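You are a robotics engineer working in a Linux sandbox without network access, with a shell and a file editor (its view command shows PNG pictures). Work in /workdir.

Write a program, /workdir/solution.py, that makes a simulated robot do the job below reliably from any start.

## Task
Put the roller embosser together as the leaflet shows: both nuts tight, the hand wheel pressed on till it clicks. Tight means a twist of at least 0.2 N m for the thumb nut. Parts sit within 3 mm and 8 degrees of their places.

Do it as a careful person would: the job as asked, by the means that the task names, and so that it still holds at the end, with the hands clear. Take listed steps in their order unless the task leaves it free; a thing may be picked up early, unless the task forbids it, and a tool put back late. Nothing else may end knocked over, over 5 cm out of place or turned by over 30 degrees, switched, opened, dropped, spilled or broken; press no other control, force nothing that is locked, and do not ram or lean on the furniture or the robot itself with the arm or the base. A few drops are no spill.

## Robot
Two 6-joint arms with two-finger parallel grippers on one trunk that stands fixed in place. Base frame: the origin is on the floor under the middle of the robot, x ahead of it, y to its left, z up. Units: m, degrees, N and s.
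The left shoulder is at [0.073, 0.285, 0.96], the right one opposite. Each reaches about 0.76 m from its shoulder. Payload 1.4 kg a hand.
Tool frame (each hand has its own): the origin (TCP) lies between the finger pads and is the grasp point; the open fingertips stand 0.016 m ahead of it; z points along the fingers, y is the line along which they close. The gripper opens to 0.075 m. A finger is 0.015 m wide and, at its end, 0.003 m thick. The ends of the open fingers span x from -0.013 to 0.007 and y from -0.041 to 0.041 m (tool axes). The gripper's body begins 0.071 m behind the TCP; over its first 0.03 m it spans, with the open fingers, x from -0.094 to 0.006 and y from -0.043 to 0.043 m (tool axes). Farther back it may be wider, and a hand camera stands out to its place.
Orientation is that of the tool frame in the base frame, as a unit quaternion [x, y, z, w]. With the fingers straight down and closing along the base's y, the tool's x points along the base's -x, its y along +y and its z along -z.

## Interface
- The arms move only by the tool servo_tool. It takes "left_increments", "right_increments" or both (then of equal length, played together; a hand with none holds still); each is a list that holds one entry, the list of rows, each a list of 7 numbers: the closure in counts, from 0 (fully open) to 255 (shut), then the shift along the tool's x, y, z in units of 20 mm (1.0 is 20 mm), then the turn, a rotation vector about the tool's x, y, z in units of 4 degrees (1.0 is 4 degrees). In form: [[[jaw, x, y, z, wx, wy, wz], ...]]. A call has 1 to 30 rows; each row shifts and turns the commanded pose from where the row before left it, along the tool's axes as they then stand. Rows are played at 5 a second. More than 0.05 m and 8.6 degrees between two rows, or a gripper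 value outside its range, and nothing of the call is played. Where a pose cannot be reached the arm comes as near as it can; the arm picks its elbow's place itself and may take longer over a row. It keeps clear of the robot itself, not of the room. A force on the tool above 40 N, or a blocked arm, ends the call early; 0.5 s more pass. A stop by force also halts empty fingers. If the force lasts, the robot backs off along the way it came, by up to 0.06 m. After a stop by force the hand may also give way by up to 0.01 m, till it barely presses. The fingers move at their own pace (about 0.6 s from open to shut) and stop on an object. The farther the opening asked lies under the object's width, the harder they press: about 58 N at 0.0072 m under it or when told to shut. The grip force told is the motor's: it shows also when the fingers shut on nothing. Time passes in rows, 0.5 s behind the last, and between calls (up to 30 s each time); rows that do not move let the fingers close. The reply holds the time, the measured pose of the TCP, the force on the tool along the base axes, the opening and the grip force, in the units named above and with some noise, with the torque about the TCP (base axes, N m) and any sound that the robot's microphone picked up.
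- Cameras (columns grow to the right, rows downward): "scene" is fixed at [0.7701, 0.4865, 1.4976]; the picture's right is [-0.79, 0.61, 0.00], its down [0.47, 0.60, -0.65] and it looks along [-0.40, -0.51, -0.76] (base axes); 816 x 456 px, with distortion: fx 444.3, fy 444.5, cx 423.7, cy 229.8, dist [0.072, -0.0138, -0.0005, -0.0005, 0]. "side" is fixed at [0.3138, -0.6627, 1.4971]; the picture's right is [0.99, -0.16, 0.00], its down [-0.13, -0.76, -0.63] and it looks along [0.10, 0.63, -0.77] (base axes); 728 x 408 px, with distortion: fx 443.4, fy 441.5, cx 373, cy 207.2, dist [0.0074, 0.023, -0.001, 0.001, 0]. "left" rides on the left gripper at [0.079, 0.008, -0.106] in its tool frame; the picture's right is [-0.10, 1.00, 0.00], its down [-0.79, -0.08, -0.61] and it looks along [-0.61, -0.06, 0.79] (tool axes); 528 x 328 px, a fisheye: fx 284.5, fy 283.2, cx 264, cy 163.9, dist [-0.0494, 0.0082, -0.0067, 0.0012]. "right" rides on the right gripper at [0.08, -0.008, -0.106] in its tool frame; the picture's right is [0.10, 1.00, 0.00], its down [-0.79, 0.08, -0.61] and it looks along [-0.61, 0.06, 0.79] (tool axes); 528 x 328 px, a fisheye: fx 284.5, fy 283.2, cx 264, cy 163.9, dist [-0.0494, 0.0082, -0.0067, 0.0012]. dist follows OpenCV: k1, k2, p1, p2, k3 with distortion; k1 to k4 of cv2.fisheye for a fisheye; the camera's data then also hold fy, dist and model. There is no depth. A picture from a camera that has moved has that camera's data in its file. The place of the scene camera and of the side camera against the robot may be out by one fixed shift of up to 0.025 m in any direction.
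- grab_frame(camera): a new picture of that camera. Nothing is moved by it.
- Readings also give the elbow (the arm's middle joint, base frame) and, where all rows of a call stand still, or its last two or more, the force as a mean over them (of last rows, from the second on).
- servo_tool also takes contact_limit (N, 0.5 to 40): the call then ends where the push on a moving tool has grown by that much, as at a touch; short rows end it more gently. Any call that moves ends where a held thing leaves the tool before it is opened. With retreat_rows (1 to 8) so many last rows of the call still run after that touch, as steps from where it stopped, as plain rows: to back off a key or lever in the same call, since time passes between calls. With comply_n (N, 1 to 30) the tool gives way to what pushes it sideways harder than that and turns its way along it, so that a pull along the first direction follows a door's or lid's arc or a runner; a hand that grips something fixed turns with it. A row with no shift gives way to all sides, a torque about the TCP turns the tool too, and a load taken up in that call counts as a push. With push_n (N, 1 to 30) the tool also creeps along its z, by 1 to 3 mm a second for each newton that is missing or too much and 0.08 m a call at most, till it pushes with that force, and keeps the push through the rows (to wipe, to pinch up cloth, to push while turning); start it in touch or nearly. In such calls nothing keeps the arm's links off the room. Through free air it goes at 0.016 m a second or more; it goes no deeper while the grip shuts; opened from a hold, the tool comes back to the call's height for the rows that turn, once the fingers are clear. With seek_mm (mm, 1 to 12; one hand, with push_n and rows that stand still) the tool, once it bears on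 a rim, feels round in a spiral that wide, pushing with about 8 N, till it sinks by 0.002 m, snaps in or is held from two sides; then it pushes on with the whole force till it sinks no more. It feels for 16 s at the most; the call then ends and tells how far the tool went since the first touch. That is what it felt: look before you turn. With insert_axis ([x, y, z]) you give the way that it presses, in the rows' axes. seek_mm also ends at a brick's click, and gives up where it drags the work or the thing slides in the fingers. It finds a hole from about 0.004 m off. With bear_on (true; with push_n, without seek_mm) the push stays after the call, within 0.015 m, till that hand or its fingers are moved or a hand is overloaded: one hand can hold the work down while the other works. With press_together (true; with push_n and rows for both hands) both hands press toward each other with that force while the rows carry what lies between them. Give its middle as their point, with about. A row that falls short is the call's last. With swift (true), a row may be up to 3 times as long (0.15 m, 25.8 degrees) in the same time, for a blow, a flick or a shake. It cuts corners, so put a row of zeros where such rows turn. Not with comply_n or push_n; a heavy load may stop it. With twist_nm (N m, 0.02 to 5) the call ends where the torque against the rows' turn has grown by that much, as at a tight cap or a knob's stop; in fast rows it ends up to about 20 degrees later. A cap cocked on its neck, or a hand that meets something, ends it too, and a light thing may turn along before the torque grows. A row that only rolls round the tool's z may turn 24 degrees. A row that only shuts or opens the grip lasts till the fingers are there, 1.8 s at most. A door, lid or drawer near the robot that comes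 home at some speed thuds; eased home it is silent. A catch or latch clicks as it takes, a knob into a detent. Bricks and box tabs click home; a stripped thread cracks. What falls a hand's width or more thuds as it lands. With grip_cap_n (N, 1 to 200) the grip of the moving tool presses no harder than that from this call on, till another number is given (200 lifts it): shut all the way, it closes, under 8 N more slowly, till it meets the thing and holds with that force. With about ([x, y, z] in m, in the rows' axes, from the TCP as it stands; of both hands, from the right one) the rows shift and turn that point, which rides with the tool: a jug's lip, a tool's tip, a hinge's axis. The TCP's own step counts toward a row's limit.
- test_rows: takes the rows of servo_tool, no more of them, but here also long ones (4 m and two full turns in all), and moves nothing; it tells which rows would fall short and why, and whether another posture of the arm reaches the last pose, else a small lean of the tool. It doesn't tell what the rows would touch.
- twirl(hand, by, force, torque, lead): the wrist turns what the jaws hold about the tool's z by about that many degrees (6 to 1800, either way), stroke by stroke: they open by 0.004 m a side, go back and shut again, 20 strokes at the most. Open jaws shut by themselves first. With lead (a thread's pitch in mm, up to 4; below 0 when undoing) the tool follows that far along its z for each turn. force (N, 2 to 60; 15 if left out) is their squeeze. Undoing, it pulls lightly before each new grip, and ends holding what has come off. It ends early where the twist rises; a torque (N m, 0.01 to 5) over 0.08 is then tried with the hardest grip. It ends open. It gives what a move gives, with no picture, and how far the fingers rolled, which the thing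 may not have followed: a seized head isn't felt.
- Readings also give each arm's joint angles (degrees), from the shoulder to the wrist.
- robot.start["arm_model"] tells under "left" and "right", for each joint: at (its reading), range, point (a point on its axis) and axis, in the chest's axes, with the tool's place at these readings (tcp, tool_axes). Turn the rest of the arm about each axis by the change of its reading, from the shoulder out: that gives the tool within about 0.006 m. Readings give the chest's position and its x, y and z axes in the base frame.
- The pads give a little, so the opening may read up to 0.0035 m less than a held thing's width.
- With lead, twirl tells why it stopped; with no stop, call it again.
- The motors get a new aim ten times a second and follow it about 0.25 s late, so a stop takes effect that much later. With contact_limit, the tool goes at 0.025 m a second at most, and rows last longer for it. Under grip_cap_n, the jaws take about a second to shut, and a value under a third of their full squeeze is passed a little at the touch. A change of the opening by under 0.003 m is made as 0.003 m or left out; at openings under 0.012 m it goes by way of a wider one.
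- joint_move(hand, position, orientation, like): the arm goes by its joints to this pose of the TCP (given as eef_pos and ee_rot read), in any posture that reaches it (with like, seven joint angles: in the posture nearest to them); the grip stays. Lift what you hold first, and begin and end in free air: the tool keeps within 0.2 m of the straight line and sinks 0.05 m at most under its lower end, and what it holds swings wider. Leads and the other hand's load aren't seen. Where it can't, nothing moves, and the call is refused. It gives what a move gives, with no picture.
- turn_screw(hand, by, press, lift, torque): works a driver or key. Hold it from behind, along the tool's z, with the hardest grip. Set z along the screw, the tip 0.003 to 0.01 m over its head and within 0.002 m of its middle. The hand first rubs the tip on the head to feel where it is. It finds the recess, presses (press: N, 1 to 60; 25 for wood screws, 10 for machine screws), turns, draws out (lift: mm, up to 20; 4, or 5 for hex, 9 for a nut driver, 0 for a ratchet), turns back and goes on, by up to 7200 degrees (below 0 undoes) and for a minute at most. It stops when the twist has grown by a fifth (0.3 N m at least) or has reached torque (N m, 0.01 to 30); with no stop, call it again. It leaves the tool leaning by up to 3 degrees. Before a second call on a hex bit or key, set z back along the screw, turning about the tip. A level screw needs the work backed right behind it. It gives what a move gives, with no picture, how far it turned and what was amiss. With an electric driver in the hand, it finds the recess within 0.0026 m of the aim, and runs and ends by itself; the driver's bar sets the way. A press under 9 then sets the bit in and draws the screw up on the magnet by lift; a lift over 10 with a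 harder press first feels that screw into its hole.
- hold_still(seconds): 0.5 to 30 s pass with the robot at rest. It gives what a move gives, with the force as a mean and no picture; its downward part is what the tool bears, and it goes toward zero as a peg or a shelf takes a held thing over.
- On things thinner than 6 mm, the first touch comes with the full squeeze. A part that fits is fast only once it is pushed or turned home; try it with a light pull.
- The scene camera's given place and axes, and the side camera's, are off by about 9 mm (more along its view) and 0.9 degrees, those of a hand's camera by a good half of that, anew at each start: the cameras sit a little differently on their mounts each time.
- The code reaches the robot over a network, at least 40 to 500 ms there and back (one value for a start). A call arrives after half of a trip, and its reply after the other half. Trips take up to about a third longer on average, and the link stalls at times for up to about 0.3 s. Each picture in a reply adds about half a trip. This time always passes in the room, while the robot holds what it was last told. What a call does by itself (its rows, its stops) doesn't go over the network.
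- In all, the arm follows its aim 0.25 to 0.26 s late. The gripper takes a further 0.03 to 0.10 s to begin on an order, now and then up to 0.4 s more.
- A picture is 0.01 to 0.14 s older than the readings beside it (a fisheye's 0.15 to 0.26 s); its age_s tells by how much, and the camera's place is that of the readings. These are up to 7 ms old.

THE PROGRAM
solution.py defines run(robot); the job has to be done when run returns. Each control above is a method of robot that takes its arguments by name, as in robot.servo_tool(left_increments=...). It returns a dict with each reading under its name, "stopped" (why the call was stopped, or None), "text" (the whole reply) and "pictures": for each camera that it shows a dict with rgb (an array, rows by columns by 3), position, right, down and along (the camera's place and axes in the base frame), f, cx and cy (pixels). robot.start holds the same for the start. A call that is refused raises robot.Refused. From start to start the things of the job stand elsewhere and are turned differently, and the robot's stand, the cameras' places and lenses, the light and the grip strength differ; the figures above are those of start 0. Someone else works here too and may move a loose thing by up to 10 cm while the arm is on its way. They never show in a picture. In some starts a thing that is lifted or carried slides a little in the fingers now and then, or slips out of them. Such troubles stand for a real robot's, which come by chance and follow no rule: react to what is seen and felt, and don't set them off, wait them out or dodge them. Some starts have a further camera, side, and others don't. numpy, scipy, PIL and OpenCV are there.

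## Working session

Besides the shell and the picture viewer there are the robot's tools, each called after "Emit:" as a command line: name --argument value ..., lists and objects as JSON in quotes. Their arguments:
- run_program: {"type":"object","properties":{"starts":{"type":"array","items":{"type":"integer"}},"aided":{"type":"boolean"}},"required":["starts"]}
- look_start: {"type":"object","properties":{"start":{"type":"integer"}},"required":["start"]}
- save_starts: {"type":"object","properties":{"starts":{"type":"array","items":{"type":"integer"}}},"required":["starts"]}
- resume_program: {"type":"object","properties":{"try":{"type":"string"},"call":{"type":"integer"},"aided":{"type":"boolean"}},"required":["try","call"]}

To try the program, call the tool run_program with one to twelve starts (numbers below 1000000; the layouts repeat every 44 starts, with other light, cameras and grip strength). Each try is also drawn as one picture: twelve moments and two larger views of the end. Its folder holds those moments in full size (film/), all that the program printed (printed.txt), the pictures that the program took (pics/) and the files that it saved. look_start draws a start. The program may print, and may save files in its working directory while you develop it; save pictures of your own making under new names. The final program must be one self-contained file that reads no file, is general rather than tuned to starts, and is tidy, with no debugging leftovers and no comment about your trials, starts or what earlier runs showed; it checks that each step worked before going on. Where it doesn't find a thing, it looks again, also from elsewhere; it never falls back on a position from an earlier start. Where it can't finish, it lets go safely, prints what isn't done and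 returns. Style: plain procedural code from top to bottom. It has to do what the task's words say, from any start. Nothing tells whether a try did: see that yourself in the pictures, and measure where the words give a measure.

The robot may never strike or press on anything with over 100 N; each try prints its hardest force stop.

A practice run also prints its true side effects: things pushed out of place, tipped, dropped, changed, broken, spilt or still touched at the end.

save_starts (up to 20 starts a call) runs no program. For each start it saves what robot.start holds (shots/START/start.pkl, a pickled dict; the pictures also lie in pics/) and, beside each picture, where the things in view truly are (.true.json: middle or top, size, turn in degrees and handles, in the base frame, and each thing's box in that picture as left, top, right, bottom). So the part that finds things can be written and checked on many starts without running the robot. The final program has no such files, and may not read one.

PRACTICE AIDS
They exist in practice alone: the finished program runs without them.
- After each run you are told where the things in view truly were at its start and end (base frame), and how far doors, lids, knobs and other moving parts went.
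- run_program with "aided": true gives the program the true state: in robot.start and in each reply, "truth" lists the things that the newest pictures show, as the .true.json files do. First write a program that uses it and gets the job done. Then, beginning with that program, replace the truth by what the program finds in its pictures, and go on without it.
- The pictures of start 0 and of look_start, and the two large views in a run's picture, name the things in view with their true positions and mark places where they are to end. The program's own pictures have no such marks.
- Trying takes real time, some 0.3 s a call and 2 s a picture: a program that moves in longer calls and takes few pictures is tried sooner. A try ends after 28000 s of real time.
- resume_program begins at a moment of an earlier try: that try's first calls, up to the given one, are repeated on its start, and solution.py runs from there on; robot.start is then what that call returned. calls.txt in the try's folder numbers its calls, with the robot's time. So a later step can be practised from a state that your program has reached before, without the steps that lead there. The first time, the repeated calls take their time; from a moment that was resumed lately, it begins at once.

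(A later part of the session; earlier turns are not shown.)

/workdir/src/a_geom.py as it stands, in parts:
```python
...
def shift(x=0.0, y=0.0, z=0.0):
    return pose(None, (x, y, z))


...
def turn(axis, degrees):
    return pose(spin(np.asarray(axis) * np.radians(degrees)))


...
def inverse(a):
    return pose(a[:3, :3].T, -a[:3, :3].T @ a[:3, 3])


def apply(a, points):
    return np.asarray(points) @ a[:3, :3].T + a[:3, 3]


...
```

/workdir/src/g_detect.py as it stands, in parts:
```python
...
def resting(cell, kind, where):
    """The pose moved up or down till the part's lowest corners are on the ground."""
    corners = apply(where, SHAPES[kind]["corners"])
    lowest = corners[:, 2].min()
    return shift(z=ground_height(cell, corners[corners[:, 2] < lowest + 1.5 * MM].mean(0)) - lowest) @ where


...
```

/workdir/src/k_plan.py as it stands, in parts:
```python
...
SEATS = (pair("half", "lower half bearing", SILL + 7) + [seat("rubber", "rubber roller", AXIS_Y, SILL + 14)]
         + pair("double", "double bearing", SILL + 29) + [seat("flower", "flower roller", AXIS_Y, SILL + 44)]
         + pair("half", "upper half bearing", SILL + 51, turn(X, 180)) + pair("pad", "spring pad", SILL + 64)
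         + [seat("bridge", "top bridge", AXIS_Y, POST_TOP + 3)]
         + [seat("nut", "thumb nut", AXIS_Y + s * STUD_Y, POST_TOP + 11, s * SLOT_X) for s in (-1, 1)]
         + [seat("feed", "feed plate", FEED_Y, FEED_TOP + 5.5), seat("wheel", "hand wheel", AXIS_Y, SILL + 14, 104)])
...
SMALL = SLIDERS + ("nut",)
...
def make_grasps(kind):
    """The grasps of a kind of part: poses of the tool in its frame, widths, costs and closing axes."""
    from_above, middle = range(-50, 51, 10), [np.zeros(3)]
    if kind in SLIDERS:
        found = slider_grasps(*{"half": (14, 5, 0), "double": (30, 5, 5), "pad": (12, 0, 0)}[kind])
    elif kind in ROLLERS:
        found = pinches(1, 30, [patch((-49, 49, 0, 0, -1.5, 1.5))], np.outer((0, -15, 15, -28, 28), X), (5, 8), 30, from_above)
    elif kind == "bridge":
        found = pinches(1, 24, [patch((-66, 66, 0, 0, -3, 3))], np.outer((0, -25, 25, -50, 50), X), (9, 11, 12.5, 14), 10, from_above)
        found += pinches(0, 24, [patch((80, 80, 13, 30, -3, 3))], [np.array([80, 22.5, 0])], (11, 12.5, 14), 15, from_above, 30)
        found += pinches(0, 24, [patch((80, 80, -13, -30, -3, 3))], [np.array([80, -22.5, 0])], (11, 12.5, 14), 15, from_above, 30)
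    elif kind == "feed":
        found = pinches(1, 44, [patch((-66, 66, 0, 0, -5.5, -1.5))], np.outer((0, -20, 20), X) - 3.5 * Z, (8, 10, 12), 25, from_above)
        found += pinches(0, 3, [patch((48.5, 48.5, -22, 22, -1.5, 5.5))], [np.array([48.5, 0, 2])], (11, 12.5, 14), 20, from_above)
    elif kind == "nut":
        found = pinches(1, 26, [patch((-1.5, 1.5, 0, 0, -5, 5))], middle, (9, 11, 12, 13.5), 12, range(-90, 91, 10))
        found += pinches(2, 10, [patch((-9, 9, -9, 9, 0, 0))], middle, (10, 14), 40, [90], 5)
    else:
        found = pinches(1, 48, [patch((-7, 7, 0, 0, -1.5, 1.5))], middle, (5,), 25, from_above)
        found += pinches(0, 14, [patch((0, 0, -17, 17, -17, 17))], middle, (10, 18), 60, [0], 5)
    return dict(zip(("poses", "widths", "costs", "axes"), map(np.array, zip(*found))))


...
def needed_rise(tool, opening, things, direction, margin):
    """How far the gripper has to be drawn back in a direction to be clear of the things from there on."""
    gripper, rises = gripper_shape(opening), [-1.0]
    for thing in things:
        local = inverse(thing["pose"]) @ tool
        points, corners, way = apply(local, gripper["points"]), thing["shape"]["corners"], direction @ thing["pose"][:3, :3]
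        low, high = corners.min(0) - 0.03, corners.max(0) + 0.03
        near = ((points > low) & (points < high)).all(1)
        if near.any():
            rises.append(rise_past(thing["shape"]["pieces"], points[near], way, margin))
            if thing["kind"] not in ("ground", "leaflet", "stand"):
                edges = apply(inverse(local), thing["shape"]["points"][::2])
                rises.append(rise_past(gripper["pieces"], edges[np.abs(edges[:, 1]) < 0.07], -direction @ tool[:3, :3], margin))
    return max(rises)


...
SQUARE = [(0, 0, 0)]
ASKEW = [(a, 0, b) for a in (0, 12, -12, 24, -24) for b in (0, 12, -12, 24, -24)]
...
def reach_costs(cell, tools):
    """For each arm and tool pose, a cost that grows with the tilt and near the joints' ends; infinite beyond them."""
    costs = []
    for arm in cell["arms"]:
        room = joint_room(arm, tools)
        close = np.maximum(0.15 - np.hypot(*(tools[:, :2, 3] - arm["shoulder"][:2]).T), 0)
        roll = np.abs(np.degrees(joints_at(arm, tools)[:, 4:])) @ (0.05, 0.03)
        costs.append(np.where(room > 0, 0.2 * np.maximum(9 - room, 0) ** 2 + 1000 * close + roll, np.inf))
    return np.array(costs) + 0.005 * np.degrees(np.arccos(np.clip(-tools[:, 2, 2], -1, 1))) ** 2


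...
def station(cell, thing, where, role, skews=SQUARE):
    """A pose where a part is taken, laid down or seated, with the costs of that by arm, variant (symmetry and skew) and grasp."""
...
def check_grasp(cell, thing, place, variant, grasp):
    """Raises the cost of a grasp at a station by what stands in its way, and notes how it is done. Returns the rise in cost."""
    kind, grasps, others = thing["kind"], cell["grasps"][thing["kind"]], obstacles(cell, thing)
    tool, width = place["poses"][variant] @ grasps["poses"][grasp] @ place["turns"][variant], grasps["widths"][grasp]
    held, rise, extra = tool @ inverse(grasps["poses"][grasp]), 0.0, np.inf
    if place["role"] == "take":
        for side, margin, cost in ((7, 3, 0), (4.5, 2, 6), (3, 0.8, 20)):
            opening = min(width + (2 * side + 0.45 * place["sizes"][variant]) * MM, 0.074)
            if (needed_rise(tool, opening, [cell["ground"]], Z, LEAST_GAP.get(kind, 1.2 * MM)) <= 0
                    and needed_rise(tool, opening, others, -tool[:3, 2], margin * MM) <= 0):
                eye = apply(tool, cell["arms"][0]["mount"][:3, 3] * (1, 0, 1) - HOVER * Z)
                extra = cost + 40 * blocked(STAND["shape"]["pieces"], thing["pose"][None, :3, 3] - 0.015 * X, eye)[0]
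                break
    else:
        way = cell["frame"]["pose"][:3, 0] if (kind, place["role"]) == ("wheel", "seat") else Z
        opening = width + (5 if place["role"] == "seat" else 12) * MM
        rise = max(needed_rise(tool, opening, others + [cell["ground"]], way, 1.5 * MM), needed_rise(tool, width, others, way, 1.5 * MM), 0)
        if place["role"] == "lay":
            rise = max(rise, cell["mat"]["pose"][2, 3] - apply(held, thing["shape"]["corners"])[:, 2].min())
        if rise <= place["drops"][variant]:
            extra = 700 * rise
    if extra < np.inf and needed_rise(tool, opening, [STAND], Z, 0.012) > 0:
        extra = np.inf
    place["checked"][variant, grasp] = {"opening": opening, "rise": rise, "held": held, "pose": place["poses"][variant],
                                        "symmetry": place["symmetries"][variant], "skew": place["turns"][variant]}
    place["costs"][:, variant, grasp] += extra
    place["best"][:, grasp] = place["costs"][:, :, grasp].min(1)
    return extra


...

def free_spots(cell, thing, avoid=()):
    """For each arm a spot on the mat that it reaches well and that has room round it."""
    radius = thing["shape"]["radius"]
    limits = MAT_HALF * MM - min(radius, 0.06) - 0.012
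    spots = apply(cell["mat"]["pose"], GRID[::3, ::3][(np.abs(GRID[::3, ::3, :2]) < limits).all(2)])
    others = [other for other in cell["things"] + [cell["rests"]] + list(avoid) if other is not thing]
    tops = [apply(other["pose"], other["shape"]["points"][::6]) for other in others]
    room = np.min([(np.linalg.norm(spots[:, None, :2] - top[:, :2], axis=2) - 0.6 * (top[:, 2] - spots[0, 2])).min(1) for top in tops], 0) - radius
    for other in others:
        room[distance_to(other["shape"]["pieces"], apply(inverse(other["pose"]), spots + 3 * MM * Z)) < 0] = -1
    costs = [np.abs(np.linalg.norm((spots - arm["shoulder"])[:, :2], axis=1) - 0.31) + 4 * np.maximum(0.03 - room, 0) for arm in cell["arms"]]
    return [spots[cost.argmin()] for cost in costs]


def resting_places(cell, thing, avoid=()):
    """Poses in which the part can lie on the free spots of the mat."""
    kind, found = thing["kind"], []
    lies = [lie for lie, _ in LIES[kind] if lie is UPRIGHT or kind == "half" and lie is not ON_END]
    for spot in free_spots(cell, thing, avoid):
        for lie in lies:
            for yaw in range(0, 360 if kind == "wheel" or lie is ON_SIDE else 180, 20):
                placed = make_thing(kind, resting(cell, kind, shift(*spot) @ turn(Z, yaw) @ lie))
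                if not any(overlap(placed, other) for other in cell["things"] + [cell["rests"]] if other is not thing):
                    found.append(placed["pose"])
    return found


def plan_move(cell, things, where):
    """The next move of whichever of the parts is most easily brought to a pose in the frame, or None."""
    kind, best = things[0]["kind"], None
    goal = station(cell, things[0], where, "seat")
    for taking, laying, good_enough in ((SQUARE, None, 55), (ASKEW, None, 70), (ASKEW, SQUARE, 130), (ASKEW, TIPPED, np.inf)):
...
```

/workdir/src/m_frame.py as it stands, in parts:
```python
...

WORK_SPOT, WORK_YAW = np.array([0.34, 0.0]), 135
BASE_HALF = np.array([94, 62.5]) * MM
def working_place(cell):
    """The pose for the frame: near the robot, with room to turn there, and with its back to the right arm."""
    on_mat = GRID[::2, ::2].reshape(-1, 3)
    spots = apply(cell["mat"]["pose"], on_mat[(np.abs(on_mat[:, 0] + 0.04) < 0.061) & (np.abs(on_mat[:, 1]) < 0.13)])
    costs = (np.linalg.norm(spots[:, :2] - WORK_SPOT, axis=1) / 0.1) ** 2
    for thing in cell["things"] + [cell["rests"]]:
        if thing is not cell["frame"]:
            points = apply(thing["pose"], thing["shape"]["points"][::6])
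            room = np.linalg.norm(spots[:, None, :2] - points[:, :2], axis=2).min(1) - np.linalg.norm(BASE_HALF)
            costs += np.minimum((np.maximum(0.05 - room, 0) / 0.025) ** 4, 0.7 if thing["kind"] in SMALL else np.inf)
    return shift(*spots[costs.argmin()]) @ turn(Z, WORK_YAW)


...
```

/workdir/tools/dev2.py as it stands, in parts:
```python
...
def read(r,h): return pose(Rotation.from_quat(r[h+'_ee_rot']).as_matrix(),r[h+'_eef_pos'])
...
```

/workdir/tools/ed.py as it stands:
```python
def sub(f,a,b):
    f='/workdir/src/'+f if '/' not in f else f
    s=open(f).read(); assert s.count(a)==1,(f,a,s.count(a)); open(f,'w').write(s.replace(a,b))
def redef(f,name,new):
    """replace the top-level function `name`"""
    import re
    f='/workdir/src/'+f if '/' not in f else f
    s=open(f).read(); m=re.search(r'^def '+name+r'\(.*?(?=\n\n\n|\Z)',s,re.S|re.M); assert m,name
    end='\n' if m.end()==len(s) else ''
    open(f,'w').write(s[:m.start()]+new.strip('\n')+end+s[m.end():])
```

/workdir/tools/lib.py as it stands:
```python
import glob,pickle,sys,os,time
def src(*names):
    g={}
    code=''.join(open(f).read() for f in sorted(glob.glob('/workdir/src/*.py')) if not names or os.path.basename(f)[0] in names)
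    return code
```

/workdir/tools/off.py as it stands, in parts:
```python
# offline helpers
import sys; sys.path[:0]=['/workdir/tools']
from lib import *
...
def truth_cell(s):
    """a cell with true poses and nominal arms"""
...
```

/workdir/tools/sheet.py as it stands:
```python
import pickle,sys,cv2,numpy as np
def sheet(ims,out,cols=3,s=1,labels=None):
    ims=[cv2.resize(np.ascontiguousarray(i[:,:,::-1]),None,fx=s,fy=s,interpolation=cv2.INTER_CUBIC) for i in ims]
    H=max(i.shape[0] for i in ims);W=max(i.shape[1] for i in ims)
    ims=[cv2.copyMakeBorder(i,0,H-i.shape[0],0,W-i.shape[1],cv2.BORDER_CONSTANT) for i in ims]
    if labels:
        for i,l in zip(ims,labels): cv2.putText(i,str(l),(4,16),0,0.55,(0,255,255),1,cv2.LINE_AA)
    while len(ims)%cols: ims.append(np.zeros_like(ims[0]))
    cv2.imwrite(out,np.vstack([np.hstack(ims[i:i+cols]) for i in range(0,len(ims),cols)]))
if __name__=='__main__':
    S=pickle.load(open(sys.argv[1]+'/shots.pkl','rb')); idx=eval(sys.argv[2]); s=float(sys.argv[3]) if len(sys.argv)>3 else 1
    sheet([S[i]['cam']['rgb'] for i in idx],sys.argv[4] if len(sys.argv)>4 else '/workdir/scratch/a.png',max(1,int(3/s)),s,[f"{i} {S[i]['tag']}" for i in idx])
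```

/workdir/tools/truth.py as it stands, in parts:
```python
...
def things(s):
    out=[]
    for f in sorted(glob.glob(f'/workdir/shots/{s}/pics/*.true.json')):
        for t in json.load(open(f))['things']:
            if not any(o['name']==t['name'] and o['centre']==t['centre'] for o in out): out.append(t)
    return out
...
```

```bash
cd /workdir; export OMP_NUM_THREADS=1 OPENBLAS_NUM_THREADS=1; python - <<'E'
import sys; sys.path[:0]=['/workdir/tools']
from ed import *
sub('k_plan.py','[np.array([48.5, 0, 2])], (11, 12.5, 14), 20, from_above)','np.outer((-12, 12), Y) + (48.5, 0, 2), (11, 12.5, 14), 20, from_above)')
E
cat > scratch/p4.py <<'E'
import sys; sys.path[:0]=['/workdir/tools']
from off import *
def diag(cell,t,P,role,sk=SQUARE):
    st=station(cell,t,P,role,sk);g=cell['grasps'][t['kind']]
    idx=np.argwhere(np.isfinite(st['costs']).any(0));n0=len(idx)
    if len(idx)>400: idx=idx[np.random.default_rng(0).permutation(len(idx))[:400]]
    for v,k in idx: check_grasp(cell,t,st,v,k)
    ok=[(v,k) for v,k in idx if np.isfinite(st['costs'][:,v,k]).any()]
    o=f"{role} reach {n0} free {len(ok)} best {min([st['costs'][:,v,k].min() for v,k in ok],default=999):.0f}"
    for a in (0,1):
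        K=sorted(set(int(k) for v,k in ok if np.isfinite(st['costs'][a,v,k])))
        o+=f"\n      arm{a} "+' '.join(f"ax{g['axes'][k]}z{g['poses'][k][:3,2].round(1)}x{g['poses'][k][:3,0].round(1)}" for k in K[::max(1,len(K)//5)])
    return o
for a in sys.argv[1:]:
    s,kind=a.split(':');cell=truth_cell(int(s));F=cell['frame'];F['pose']=working_place(cell)
    S=[S for S in SEATS if S['kind']==kind][0]
    for S2 in SEATS[:[x is S for x in SEATS].index(True)]:
        t=[t for t in cell['things'] if t['kind']==S2['kind'] and not t['seat']][0];t['pose']=F['pose']@S2['pose'];t['seat']=S2
    for t in [t for t in cell['things'] if t['kind']==kind]:
            p=t['pose'][:3,3];d=[np.linalg.norm((p-a['shoulder'])[:2]) for a in cell['arms']]
            print(s,kind,(p*1000).round(),'mat',(apply(inverse(cell['mat']['pose']),p)*1000).round(),'dist %.2f'%min(d),'z',t['pose'][:3,2].round(2),'x',t['pose'][:3,0].round(2),diag(cell,t,t['pose'],'take',ASKEW if kind=='bridge' else SQUARE))
    print('   ',diag(cell,t,F['pose']@S['pose'],'seat'))
    R=resting_places(cell,t);print(len(R),'places')
    if kind=='wheel':
      for P in R[18::6]: print((P[:3,3]*1000).round(),P[:3,0].round(1),diag(cell,t,P,'lay'),diag(cell,t,P,'take'))
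E
python scratch/p4.py 5:feed 5:wheel 3:bridge 28:bridge
```

```text
5 feed [ 550. -170.  762.] mat [ 100. -270.   13.] dist 0.51 z [0. 0. 1.] x [ 0. -1.  0.] take reach 400 free 301 best 7
      arm0 ax0z[ 0.  -0.8 -0.6]x[ 0.   0.6 -0.8]
      arm1 ax1z[ 0.8  0.  -0.6]x[-0.6  0.  -0.8] ax1z[ 0.3  0.  -0.9]x[ 0.9 -0.   0.3] ax1z[ 0.  0. -1.]x[ 1. -0.  0.] ax1z[-0.3  0.  -0.9]x[-0.9  0.   0.3] ax0z[ 0.  -0.8 -0.6]x[ 0.   0.6 -0.8] ax0z[ 0.   0.8 -0.6]x[ 0.  -0.6 -0.8]
    seat reach 374 free 81 best 5
      arm0 ax0z[ 0.  -0.6 -0.8]x[ 0.   0.8 -0.6] ax0z[ 0.  -0.3 -0.9]x[ 0.   0.9 -0.3] ax0z[ 0.  0. -1.]x[-0.  1.  0.] ax0z[ 0.   0.3 -0.9]x[-0.   0.9  0.3] ax0z[ 0.   0.5 -0.9]x[ 0.  -0.9 -0.5] ax0z[ 0.   0.8 -0.6]x[-0.   0.6  0.8]
      arm1 ax0z[ 0.  -0.3 -0.9]x[ 0.   0.9 -0.3] ax0z[ 0.  -0.2 -1. ]x[ 0.   1.  -0.2] ax0z[ 0.  0. -1.]x[-0.  1.  0.] ax0z[ 0.  0. -1.]x[ 0. -1.  0.] ax0z[ 0.   0.2 -1. ]x[ 0.  -1.  -0.2] ax0z[ 0.   0.3 -0.9]x[ 0.  -0.9 -0.3]
18 places
5 wheel [476. -90. 773.] mat [  26. -190.   24.] dist 0.47 z [0. 0. 1.] x [ 0. -1.  0.] take reach 105 free 84 best 6
      arm0 ax1z[ 0.8  0.  -0.6]x[-0.6  0.  -0.8] ax1z[ 0.6  0.  -0.8]x[-0.8  0.  -0.6] ax1z[ 0.5  0.  -0.9]x[-0.9  0.  -0.5] ax1z[ 0.3  0.  -0.9]x[-0.9  0.  -0.3] ax0z[ 0.  0. -1.]x[ 0. -1.  0.] ax0z[ 0.  0. -1.]x[ 0. -1.  0.]
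      arm1 ax1z[ 0.2  0.  -1. ]x[-1.   0.  -0.2] ax1z[ 0.  0. -1.]x[-1.  0.  0.] ax1z[-0.2  0.  -1. ]x[ 1.   0.  -0.2] ax1z[-0.3  0.  -0.9]x[ 0.9  0.  -0.3] ax1z[-0.6  0.  -0.8]x[-0.8  0.   0.6] ax0z[ 0.  0. -1.]x[ 0. -1.  0.]
    seat reach 121 free 0 best 999
      arm0 
      arm1 
36 places
[ 354. -204.  773.] [1. 0. 0.] lay reach 247 free 192 best 5
      arm0 ax1z[ 0.8  0.  -0.6]x[-0.6  0.  -0.8] ax1z[ 0.6  0.  -0.8]x[-0.8  0.  -0.6] ax1z[ 0.5  0.  -0.9]x[-0.9  0.  -0.5] ax1z[ 0.3  0.  -0.9]x[-0.9  0.  -0.3] ax1z[ 0.3  0.  -0.9]x[ 0.9 -0.   0.3] ax1z[ 0.2  0.  -1. ]x[ 1.  -0.   0.2]
      arm1 ax1z[ 0.8  0.  -0.6]x[-0.6  0.  -0.8] ax1z[ 0.5  0.  -0.9]x[-0.9  0.  -0.5] ax1z[ 0.  0. -1.]x[-1.  0.  0.] ax1z[-0.3  0.  -0.9]x[-0.9  0.   0.3] ax0z[ 0.  0. -1.]x[-0.  1.  0.] ax0z[ 0.  0. -1.]x[ 0. -1.  0.] take reach 181 free 153 best 5
      arm0 ax1z[ 0.8  0.  -0.6]x[-0.6  0.  -0.8] ax1z[ 0.6  0.  -0.8]x[-0.8  0.  -0.6] ax1z[ 0.6  0.  -0.8]x[ 0.8 -0.   0.6] ax1z[ 0.5  0.  -0.9]x[-0.9  0.  -0.5] ax1z[ 0.5  0.  -0.9]x[ 0.9 -0.   0.5] ax1z[ 0.3  0.  -0.9]x[ 0.9 -0.   0.3] ax1z[ 0.2  0.  -1. ]x[-1.   0.  -0.2]
      arm1 ax1z[ 0.8  0.  -0.6]x[-0.6  0.  -0.8] ax1z[ 0.5  0.  -0.9]x[-0.9  0.  -0.5] ax1z[ 0.  0. -1.]x[-1.  0.  0.] ax1z[-0.3  0.  -0.9]x[-0.9  0.   0.3] ax0z[ 0.  0. -1.]x[-0.  1.  0.] ax0z[ 0.  0. -1.]x[ 0. -1.  0.]
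[ 354. -204.  773.] [-0.5  0.9  0. ] lay reach 306 free 249 best 5
      arm0 ax1z[-0.5  0.  -0.9]x[ 0.9  0.  -0.5] ax1z[-0.5  0.  -0.9]x[ 0.9  0.  -0.5] ax1z[-0.6  0.  -0.8]x[ 0.8  0.  -0.6] ax1z[-0.6  0.  -0.8]x[ 0.8  0.  -0.6] ax1z[-0.8  0.  -0.6]x[ 0.6  0.  -0.8] ax1z[-0.8  0.  -0.6]x[ 0.6  0.  -0.8]
      arm1 ax1z[ 0.6  0.  -0.8]x[-0.8  0.  -0.6] ax1z[ 0.3  0.  -0.9]x[-0.9  0.  -0.3] ax1z[ 0.  0. -1.]x[-1.  0.  0.] ax1z[-0.3  0.  -0.9]x[-0.9  0.   0.3] ax1z[-0.6  0.  -0.8]x[-0.8  0.   0.6] ax0z[ 0.  0. -1.]x[-0.  1.  0.] take reach 208 free 185 best 5
      arm0 ax1z[-0.5  0.  -0.9]x[ 0.9  0.  -0.5] ax1z[-0.5  0.  -0.9]x[ 0.9  0.  -0.5] ax1z[-0.6  0.  -0.8]x[ 0.8  0.  -0.6] ax1z[-0.6  0.  -0.8]x[ 0.8  0.  -0.6] ax1z[-0.8  0.  -0.6]x[ 0.6  0.  -0.8] ax1z[-0.8  0.  -0.6]x[ 0.6  0.  -0.8]
      arm1 ax1z[ 0.6  0.  -0.8]x[-0.8  0.  -0.6] ax1z[ 0.3  0.  -0.9]x[-0.9  0.  -0.3] ax1z[ 0.  0. -1.]x[-1.  0.  0.] ax1z[-0.2  0.  -1. ]x[ 1.   0.  -0.2] ax1z[-0.5  0.  -0.9]x[ 0.9  0.  -0.5] ax0z[ 0.  0. -1.]x[-0.  1.  0.]
[ 354. -204.  773.] [-0.5 -0.9  0. ] lay reach 239 free 172 best 6
      arm0 ax1z[ 0.8  0.  -0.6]x[-0.6  0.  -0.8] ax1z[ 0.6  0.  -0.8]x[-0.8  0.  -0.6] ax1z[ 0.3  0.  -0.9]x[ 0.9 -0.   0.3] ax1z[ 0.2  0.  -1. ]x[-1.   0.  -0.2] ax1z[ 0.  0. -1.]x[-1.  0.  0.] ax0z[ 0.  0. -1.]x[ 0. -1.  0.]
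      arm1 ax1z[ 0.5  0.  -0.9]x[ 0.9 -0.   0.5] ax1z[ 0.2  0.  -1. ]x[ 1.  -0.   0.2] ax1z[-0.3  0.  -0.9]x[ 0.9  0.  -0.3] ax1z[-0.6  0.  -0.8]x[ 0.8  0.  -0.6] ax0z[ 0.  0. -1.]x[-0.  1.  0.] ax0z[ 0.  0. -1.]x[ 0. -1.  0.] take reach 160 free 127 best 6
      arm0 ax1z[ 0.8  0.  -0.6]x[-0.6  0.  -0.8] ax1z[ 0.5  0.  -0.9]x[-0.9  0.  -0.5] ax1z[ 0.2  0.  -1. ]x[-1.   0.  -0.2] ax0z[ 0.  0. -1.]x[ 0. -1.  0.] ax0z[ 0.  0. -1.]x[ 0. -1.  0.]
      arm1 ax1z[ 0.5  0.  -0.9]x[ 0.9 -0.   0.5] ax1z[ 0.2  0.  -1. ]x[ 1.  -0.   0.2] ax1z[-0.3  0.  -0.9]x[ 0.9  0.  -0.3] ax1z[-0.6  0.  -0.8]x[ 0.8  0.  -0.6] ax0z[ 0.  0. -1.]x[-0.  1.  0.] ax0z[ 0.  0. -1.]x[ 0. -1.  0.]
3 bridge [682. 285. 752.] mat [132. 333.   3.] dist 0.62 z [0. 0. 1.] x [ 0.31 -0.95  0.  ] take reach 305 free 143 best 30
      arm0 ax0z[ 0.  -0.6 -0.8]x[ 0.   0.8 -0.6] ax0z[ 0.  -0.6 -0.8]x[ 0.   0.8 -0.6] ax0z[ 0.  -0.5 -0.9]x[ 0.   0.9 -0.5] ax0z[ 0.  -0.3 -0.9]x[ 0.   0.9 -0.3] ax0z[ 0.  -0.8 -0.6]x[ 0.   0.6 -0.8] ax0z[ 0.  -0.6 -0.8]x[ 0.   0.8 -0.6]
      arm1 
    seat reach 1268 free 335 best 4
      arm0 ax1z[ 0.8  0.  -0.6]x[-0.6  0.  -0.8] ax1z[ 0.6  0.  -0.8]x[-0.8  0.  -0.6] ax1z[ 0.3  0.  -0.9]x[-0.9  0.  -0.3] ax1z[-0.5  0.  -0.9]x[ 0.9  0.  -0.5] ax1z[-0.6  0.  -0.8]x[ 0.8  0.  -0.6] ax1z[-0.8  0.  -0.6]x[ 0.6  0.  -0.8]
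      arm1 ax1z[ 0.8  0.  -0.6]x[-0.6  0.  -0.8] ax1z[ 0.3  0.  -0.9]x[ 0.9 -0.   0.3] ax1z[ 0.  0. -1.]x[-1.  0.  0.] ax1z[-0.2  0.  -1. ]x[-1.   0.   0.2] ax1z[-0.3  0.  -0.9]x[ 0.9  0.  -0.3] ax1z[-0.8  0.  -0.6]x[ 0.6  0.  -0.8]
18 places
28 bridge [694. 196. 753.] mat [144. 246.   4.] dist 0.64 z [0.19 0.   0.98] x [ 0.1   0.99 -0.02] take reach 29 free 17 best 30
      arm0 ax0z[ 0.  -0.8 -0.6]x[ 0.   0.6 -0.8] ax0z[ 0.   0.8 -0.6]x[ 0.  -0.6 -0.8] ax0z[ 0.   0.8 -0.6]x[ 0.  -0.6 -0.8] ax0z[ 0.   0.8 -0.6]x[ 0.  -0.6 -0.8] ax0z[ 0.   0.8 -0.6]x[ 0.  -0.6 -0.8]
      arm1 
    seat reach 1262 free 336 best 4
      arm0 ax1z[ 0.8  0.  -0.6]x[-0.6  0.  -0.8] ax1z[ 0.6  0.  -0.8]x[-0.8  0.  -0.6] ax1z[ 0.3  0.  -0.9]x[-0.9  0.  -0.3] ax1z[-0.5  0.  -0.9]x[ 0.9  0.  -0.5] ax1z[-0.6  0.  -0.8]x[ 0.8  0.  -0.6] ax1z[-0.8  0.  -0.6]x[ 0.6  0.  -0.8]
      arm1 ax1z[ 0.8  0.  -0.6]x[-0.6  0.  -0.8] ax1z[ 0.3  0.  -0.9]x[ 0.9 -0.   0.3] ax1z[ 0.  0. -1.]x[-1.  0.  0.] ax1z[-0.2  0.  -1. ]x[-1.   0.   0.2] ax1z[-0.3  0.  -0.9]x[ 0.9  0.  -0.3] ax1z[-0.8  0.  -0.6]x[ 0.6  0.  -0.8]
18 places
```

```bash
cd /workdir; export OMP_NUM_THREADS=1 OPENBLAS_NUM_THREADS=1; python - <<'E'
import sys; sys.path[:0]=['/workdir/tools']
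from ed import *
sub('m_frame.py','np.array([0.34, 0.0]), 135','np.array([0.375, 0.0]), 122')
sub('m_frame.py','(np.abs(on_mat[:, 0] + 0.04) < 0.061)','(np.abs(on_mat[:, 0] + 0.03) < 0.071)')
sub('m_frame.py','''    costs = (np.linalg.norm(spots[:, :2] - WORK_SPOT, axis=1) / 0.1) ** 2
''','''    costs = (np.linalg.norm(spots[:, :2] - WORK_SPOT, axis=1) / 0.1) ** 2 + 100 * np.maximum(WORK_SPOT[0] - spots[:, 0], 0)
''')
sub('k_plan.py','''    held, rise, extra = tool @ inverse(grasps["poses"][grasp]), 0.0, np.inf
''','''    held, rise, extra = tool @ inverse(grasps["poses"][grasp]), 0.0, np.inf
    way = cell["frame"]["pose"][:3, 0] if (kind, place["role"]) == ("wheel", "seat") else Z
''')
sub('k_plan.py','''        way = cell["frame"]["pose"][:3, 0] if (kind, place["role"]) == ("wheel", "seat") else Z
        opening =''','''        opening =''')
sub('k_plan.py','needed_rise(tool, opening, [STAND], Z, 0.012)','needed_rise(shift(*0.03 * way[:2]) @ tool, opening, [STAND], Z, 0.012)')
s=open('/workdir/scratch/p4.py').read()
s=s.replace("if kind=='wheel':\n      for P in R[18::6]","if kind=='bridge':\n      for P in R[::3]").replace("o+=f\"\\n      arm{a} \"+' '.join(f\"ax{g['axes'][k]}z{g['poses'][k][:3,2].round(1)}x{g['poses'][k][:3,0].round(1)}\" for k in K[::max(1,len(K)//5)])","o+=f' arm{a} '+str(np.bincount(g['axes'][K],minlength=2))")
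open('/workdir/scratch/p4.py','w').write(s)
E
python scratch/p4.py 3:bridge 28:bridge
```

```text
3 bridge [682. 285. 752.] mat [132. 333.   3.] dist 0.62 z [0. 0. 1.] x [ 0.31 -0.95  0.  ] take reach 305 free 143 best 30 arm0 [29  0] arm1 [0 0]
    seat reach 1490 free 321 best 4 arm0 [ 0 83] arm1 [  0 273]
18 places
[622.   8. 752.] [1. 0. 0.] lay reach 74 free 24 best 32 arm0 [21  0] arm1 [3 0] take reach 4 free 4 best 35 arm0 [4 0] arm1 [0 0]
[622.   8. 752.] [0.5 0.9 0. ] lay reach 46 free 6 best 17 arm0 [1 0] arm1 [1 4] take reach 0 free 0 best 999 arm0 [0 0] arm1 [0 0]
[622.   8. 752.] [-0.5  0.9  0. ] lay reach 58 free 9 best 17 arm0 [1 8] arm1 [0 0] take reach 0 free 0 best 999 arm0 [0 0] arm1 [0 0]
[ 514. -352.  752.] [1. 0. 0.] lay reach 492 free 254 best 4 arm0 [0 0] arm1 [105 149] take reach 46 free 45 best 3 arm0 [0 0] arm1 [23 22]
[ 514. -352.  752.] [0.5 0.9 0. ] lay reach 878 free 262 best 5 arm0 [0 0] arm1 [ 27 200] take reach 108 free 102 best 5 arm0 [0 0] arm1 [ 6 60]
[ 514. -352.  752.] [-0.5  0.9  0. ] lay reach 537 free 248 best 5 arm0 [0 0] arm1 [ 33 215] take reach 52 free 47 best 5 arm0 [0 0] arm1 [ 3 44]
28 bridge [694. 196. 753.] mat [144. 246.   4.] dist 0.64 z [0.19 0.   0.98] x [ 0.1   0.99 -0.02] take reach 29 free 17 best 30 arm0 [5 0] arm1 [0 0]
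    seat reach 1490 free 317 best 5 arm0 [ 0 85] arm1 [  0 270]
18 places
[622.   6. 752.] [1. 0. 0.] lay reach 74 free 24 best 32 arm0 [21  0] arm1 [3 0] take reach 4 free 4 best 36 arm0 [4 0] arm1 [0 0]
[622.   6. 752.] [0.5 0.9 0. ] lay reach 46 free 6 best 17 arm0 [1 0] arm1 [1 4] take reach 0 free 0 best 999 arm0 [0 0] arm1 [0 0]
[622.   6. 752.] [-0.5  0.9  0. ] lay reach 58 free 9 best 17 arm0 [1 8] arm1 [0 0] take reach 0 free 0 best 999 arm0 [0 0] arm1 [0 0]
[ 478. -342.  752.] [1. 0. 0.] lay reach 701 free 266 best 4 arm0 [0 0] arm1 [110 130] take reach 79 free 74 best 3 arm0 [0 0] arm1 [24 34]
[ 478. -342.  752.] [0.5 0.9 0. ] lay reach 963 free 261 best 6 arm0 [0 0] arm1 [ 48 186] take reach 123 free 113 best 5 arm0 [0 0] arm1 [15 60]
[ 478. -342.  752.] [-0.5  0.9  0. ] lay reach 705 free 276 best 5 arm0 [0 0] arm1 [ 58 210] take reach 86 free 83 best 5 arm0 [0 0] arm1 [13 60]
```

```bash
cd /workdir; export OMP_NUM_THREADS=1 OPENBLAS_NUM_THREADS=1; python - <<'E'
import sys; sys.path[:0]=['/workdir/tools']
from ed import *
redef('k_plan.py','free_spots','''
def room_on_mat(cell, things):
    """For each spot of the grid, how far it is from the things; tall things count as nearer."""
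    room = np.full(GRID.shape[:2], np.inf)
    for thing in things:
        points = apply(inverse(cell["mat"]["pose"]) @ thing["pose"], thing["shape"]["skin"])
        for height in (-1, 0.02, 0.04, 0.08):
            free = np.ones(GRID.shape[:2], np.uint8)
            free[grid_places(points[points[:, 2] > height])] = 0
            room = np.minimum(room, 4 * MM * cv2.distanceTransform(free, cv2.DIST_L2, 5) - 0.6 * max(height, 0))
    return room


def grid_places(points):
    """The rows and columns of the grid's spots nearest to points given on the mat."""
    places = ((points[..., :2] - GRID[0, 0, :2]) / (4 * MM)).round().astype(int)
    return tuple(np.moveaxis(np.clip(places, 0, np.array(GRID.shape[:2]) - 1), -1, 0))
''')
redef('k_plan.py','resting_places','''
def resting_places(cell, thing, avoid=()):
    """Poses in which the part can lie on the mat: for each way of lying and each arm, one that it reaches well and that has room round it."""
    kind, mat, found = thing["kind"], cell["mat"]["pose"], []
    room = room_on_mat(cell, [other for other in cell["things"] + [cell["rests"]] + list(avoid) if other is not thing])
    spots = GRID[::3, ::3][(np.abs(GRID[::3, ::3, :2]) < (MAT_HALF - 30) * MM).all(2)]
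    distances = [np.abs(np.linalg.norm((apply(mat, spots) - arm["shoulder"])[:, :2], axis=1) - 0.31) for arm in cell["arms"]]
    for lie in [lie for lie, _ in LIES[kind] if lie is UPRIGHT or kind == "half" and lie is not ON_END]:
        for yaw in range(0, 360 if kind == "wheel" or lie is ON_SIDE else 180, 20):
            outline_points = spots[:, None] + apply(turn(Z, yaw) @ lie, thing["shape"]["points"][::12])
            crowding = 4 * np.maximum(0.03 - room[grid_places(outline_points)].min(1), 0)
            crowding += 2 * np.maximum(np.abs(outline_points[..., :2]) - MAT_HALF * MM, 0).max((1, 2))
            for distance in distances:
                best = np.argmin(distance + crowding + (crowding > 0.1))
                found.append(resting(cell, kind, mat @ shift(*spots[best]) @ turn(Z, yaw) @ lie))
    return found
''')
sub('k_plan.py','''        for thing in things:
            places = resting_places(cell, thing) if laying and kind not in ROLLERS else []
            stages = [(station(cell, thing, place, "lay", laying if kind in SMALL else SQUARE), station(cell, thing, place, "take")) for place in places]
''','''        places = resting_places(cell, things[0]) if laying and kind not in ROLLERS else []
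        stages = [(station(cell, things[0], place, "lay", laying if kind in SMALL else SQUARE), station(cell, things[0], place, "take")) for place in places]
        for thing in things:
''')
sub('k_plan.py','''    room = room_on_mat(cell, [other for other in cell["things"] + [cell["rests"]] + list(avoid) if other is not thing])''','''    room = room_on_mat(cell, cell["things"] + [cell["rests"]] + list(avoid))''')
E
(timeout 575 python scratch/p3.py $(seq 0 2 43) > scratch/p3a.txt 2>&1 &  timeout 575 python scratch/p3.py $(seq 1 2 43) > scratch/p3b.txt 2>&1; wait); sort -n scratch/p3a.txt scratch/p3b.txt | sed 's/strokes//;s/clamp//'
```

```text
0 [400. -20.] r27/27 0s | haR18 haR14 ruL21 doR4 doR43~ flL19 haR10 haR11 paR9 paR9 brL118*~~ nuR11 nuR11 feR22 whR15 |  [180, 180]  36 4s
1 [441.  40.] l22/22 0s | haR17 haR25 ruL21 doR21 doR134*~ flL18 haR11 haR16 paR9 paR14 brL15 nuR15 nuR90*~ feR87* whR16 |  [145, 180]  23 9s
2 [432.   3.] r34/34 0s | haR17 haR23 ruL21 doR4 doR7 flL14 haR11 haR12 paR11 paR13 brL11 nuR12 nuR14 feR22 whR15 |  [180, 180]  28 2s
3 [450. -60.] r7/7 0s | haR18 haR33~ ruL37 doR5 doR20~ flL17 haR10 haR10 paR8 paR10 brL207** nuR12 nuR10 feR84* whR15 |  [180, 180]  31 6s
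4 [382.  80.] aside double 4 l28/28 2s | haR19 haR67~~ ruL20 doR5 doL6 flL18 haR12 haL15 paR9 paL12 brL11 nuR13 nuR11 feR23 whR22 |  [180, 180]  30 3s
5 [382.  80.] aside double 5 l45/45 2s | haR17 haR24 ruL20 doR5 doL6 flL18 haR12 haL15 paR10 paR17 brL11 nuR13 nuR16 feR23 whR22 |  [180, 180]  30 2s
6 [430.  17.] r30/30 0s | haR19 haR24 ruL21 doR7 doR147*~(5s) flL13 haR11 haR13 paR9 paR10 brL10 nuR13 nuR12 feR16 whR16 |  [180, 180]  27 7s
7 [377.  37.] l32/32 0s | haR18 haR15 ruL20 doR5 doL20 flL18 haR10 haR13 paR8 paR10 brL10 nuR11 nuR11 feR13 whR16 |  [180, 180]  36 2s
8 [382. -62.] r25/25 0s | haR16 haR12 ruL21 doR5 doR34~~ flL21 haR10 haR11 paR11 paR21 brL14 nuR10 nuR10 feR13 whR15 |  [180, 180]  37 4s
9 [415.   0.] r21/21 0s | haR16 haR46~ ruL21 doR5 doR7 flL18 haR10 haR12 paR7 paR12 brL122* nuR12 nuR11 feR72* whR15 |  [180, 180]  32 5s
10 [438.  44.] aside half 15 l38/40 l3/3 4s | haR17 haR24 ruL20 doL12 doR33~ flL18 haR11 haR16 paR9 paR17 brL26 nuR14 nuR28 feR80* whR20 |  [145, 180]  23 3s
11 [406.  38.] l18/18 0s | haR16 haR23 ruL21 doR6 doL7 flL18 haR10 haR13 paR8 paR44~ brL8 nuR13 nuR13 feR22 whR16 |  [180, 180]  30 3s
12 [450.  52.] aside double 5 l42/52 l11/11 2s | haR19 haR30 ruL21 doR6 doR12 flL18 haR11 haR16 paR11 paR16 brL34 nuR21 nuR26 feR116* whR19 |  [135, 180]  19 3s
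13 [380. -56.] r16/16 0s | haR17 haR13 ruL21 doR8 doR10 flL20 haR10 haR11 paR7 paR10 brL19 nuR10 nuR10 feR13 whR15 |  [180, 180]  37 2s
14 [413. 108.] l24/24 0s | haR17 haL23 ruL15 doL7 doR130* flL13 haL13 haL38~ paR12 paR22 brL10 nuR15 nuR21 feR69* whL56 |  [180, 180]  19 6s
15 [382.  80.] r5/5 0s | haR16 haR22 ruL20 doR6 doR100*~~ flL18 haR12 haL15 paR10 paL14 brL27~ nuR13 nuR12 feR23 whR22 |  [180, 180]  30 4s
16 [378.  30.] l8/8 0s | haR17 haR81* ruL20 doR6 doL19 flL18 haR11 haR64* paR8 paR12 brL9 nuR11 nuR12 feR13 whR17 |  [180, 180]  37 8s
17 [429.  -5.] r31/31 0s | haR17 haR25~ ruL21 doR5 doL6 flL20 haR11 haR64* paR8 paR12 brL8 nuR12 nuR11 feR22 whR15 |  [180, 180]  30 5s
18 [416. 104.] l43/43 0s | haR17 haR45 ruL20 doR6 doL19~ flL13 haR13 haL13 paR12 paR23 brL7 nuR15 nuR18 feR70* whR28 |  [180, 180]  19 6s
19 [378.  80.] l16/16 0s | haR17 haR24 ruL20 doR9 doR38~~ flL18 haR12 haR69* paR66* paR87* brL6 nuR13 nuR11 feR23 whR70* |  [180, 180]  31 11s
20 [376.   4.] r13/13 0s | haR19 haR110*~(5s) ruL21 doR6 doR88*~ flL13 haR11 haR67* paR7 paR20~ brL6 nuR10 nuR10 feR11 whR15 |  [180, 180]  39 13s
21 [378.  80.] aside double 6 l37/37 2s | haR19 haL38~ ruL20 doR5 doL6 flL18 haR12 haR69* paR9 paR83*~ brL11 nuR14 nuR18 feR23 whR70* |  [180, 180]  31 8s
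22 [380. 130.] aside double 5 l27/27 2s | haR17 haL153*~(11s) ruL20 doL6 doR124* flL18 haL13 haL17 paL11 paR77* brL6 nuR15 nuL14 feR69* whL34 |  [180, 180]  20 20s
23 [382.  80.] l35/35 0s | haR19 haR25 ruL20 doR10 doL26 flL18 haR12 haL15 paR9 paL14 brL10 nuR15 nuR22 feR23 whR22 |  [180, 180]  30 3s
24 [384. -57.] aside double 8 l17/17 2s | haR16 haR137*(8s) ruL21 doR5 doR9 flL21 haR10 haR11 paR8 paR9 brL9 nuR10 nuR10 feR13 whR15 |  [180, 180]  36 10s
25 [378.  -4.] r34/34 0s | haR19 haR14 ruL21 doR7 doR38~~ flL18 haR10 haR66* paR7 paR12 brL6 nuR10 nuR10 feR11 whR15 |  [180, 180]  39 5s
26 [374.  82.] r5/5 0s | haR17 haR53 ruL20 doR6 doR12 flL13 haR10 haL15 paR9 paL13 brL12 nuR13 nuR13 feR23 whR23 |  [180, 180]  32 2s
27 [378.  30.] aside double 5 l22/22 2s | haR18 haR14 ruL20 doR5 doR28~ flL18 haR11 haR64* paR7 paR36~~ brL7 nuR11 nuR12 feR13 whR17 |  [180, 180]  37 6s
28 [450. -62.] r30/30 0s | haR17 haR13 ruL37 doR35~ doR50~~ flL37 haR10 haR10 paR9 paR10 brNONE nuR22 nuR30 feR83* whR15 |  [180, 180]  31 7s
29 [420.  79.] l21/21 0s | haR17 haR158*~(9s) ruL21 doR6 doR37 flL13 haR12 haR17 paR10 paR17 brL24 nuR17 nuR23 feR94* whR21 |  [160, 180]  22 11s
30 [376.  44.] l29/29 0s | haR18 haR26 ruL20 doR7 doR20 flL18 haR10 haR13 paR9 paR12 brL11 nuR12 nuR11 feR13 whR16 |  [180, 180]  36 2s
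31 [435.   5.] aside double 6 l28/28 2s | haR19 haR24 ruL21 doR7 doL6 flL19 haR11 haR12 paR10 paR110*~~ brL26 nuR13 nuR11 feR81* whR15 |  [180, 180]  28 4s
32 [378. 122.] aside double 5 l38/38 2s | haR76*(7s) haR75*(5s) ruL20 doL6 doR12 flL18 haL13 haL46~~ paR9 paL17 brL8 nuL10 nuR25 feL27 whL34 |  [180, 180]  22 14s
33 [375.  16.] l22/22 0s | haR16 haR39~~ ruL21 doR9 doR134*(4s) flL13 haR10 haR11 paR7 paR62* brL14 nuR10 nuR11 feR11 whR15 |  [180, 180]  38 9s
34 [392.  -3.] aside double 14 r38/38 3s | haR18 haR14 ruL21 doR6 doL9 flL18 haR10 haR11 paR8 paR13 brL7 nuR10 nuR11 feR22 whR15 |  [180, 180]  36 2s
35 [403.  45.] l39/39 0s | haR17 haR26 ruL21 doR13 doR31 flL18 haR10 haR13 paR10 paR16 brL109* nuR12 nuR13 feR22 whR16 |  [180, 180]  30 4s
36 [380. 121.] l32/32 0s | haR17 haR29 ruL15 doR7 doL15 flL13 haR12 haL13 paR9 paL36~~ brL8 nuR14 nuR26 feR37 whL40 |  [180, 180]  22 3s
37 [409.  89.] l27/27 0s | haR18 haR29 ruL20 doR7 doR13 flL13 haR12 haR17 paR11 paR17 brL19 nuR17 nuR31 feR90* whR23 |  [180, 180]  23 3s
38 [380.  -4.] aside double 6 r38/38 2s | haR17 haR14 ruL21 doR7 doL6 flL18 haR10 haR11 paR8 paR75* brL6 nuR10 nuR10 feR11 whR15 |  [180, 180]  39 3s
39 [450.  72.] aside double 7 l33/35 l3/3 2s | haR27 haR55~ ruL21 doR7 doR134*(4s) flL18 haR15 haR17 paR13 paR17 brL146*~~ nuR21 nuR17 feR160** whR21 |  [130, 180]  17 11s
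40 [376.  85.] l39/39 0s | haR17 haR25 ruL20 doR5 doL22~ flL13 haR11 haL15 paR10 paR16 brL8 nuR13 nuR14 feR23 whR24 |  [180, 180]  31 3s
41 [380.  80.] l9/9 0s | haR19 haR190**(11s) ruL20 doL6 doR11 flL18 haR11 haL13 paR11 paR17 brL9 nuR13 nuR12 feR23 whR28 |  [180, 180]  31 13s
42 [380.  54.] l47/47 0s | haR19 haR30 ruL21 doR5 doR126* flL18 haR10 haR13 paR9 paR92*~ brL9 nuR12 nuR15 feR20 whR17 |  [180, 180]  34 7s
43 [382. -12.] r9/9 0s | haR18 haR14 ruL21 doR5 doR88*~ flL18 haR10 haR11 paR7 paR8 brL9 nuR10 nuR10 feR13 whR15 |  [180, 180]  39 4s
```

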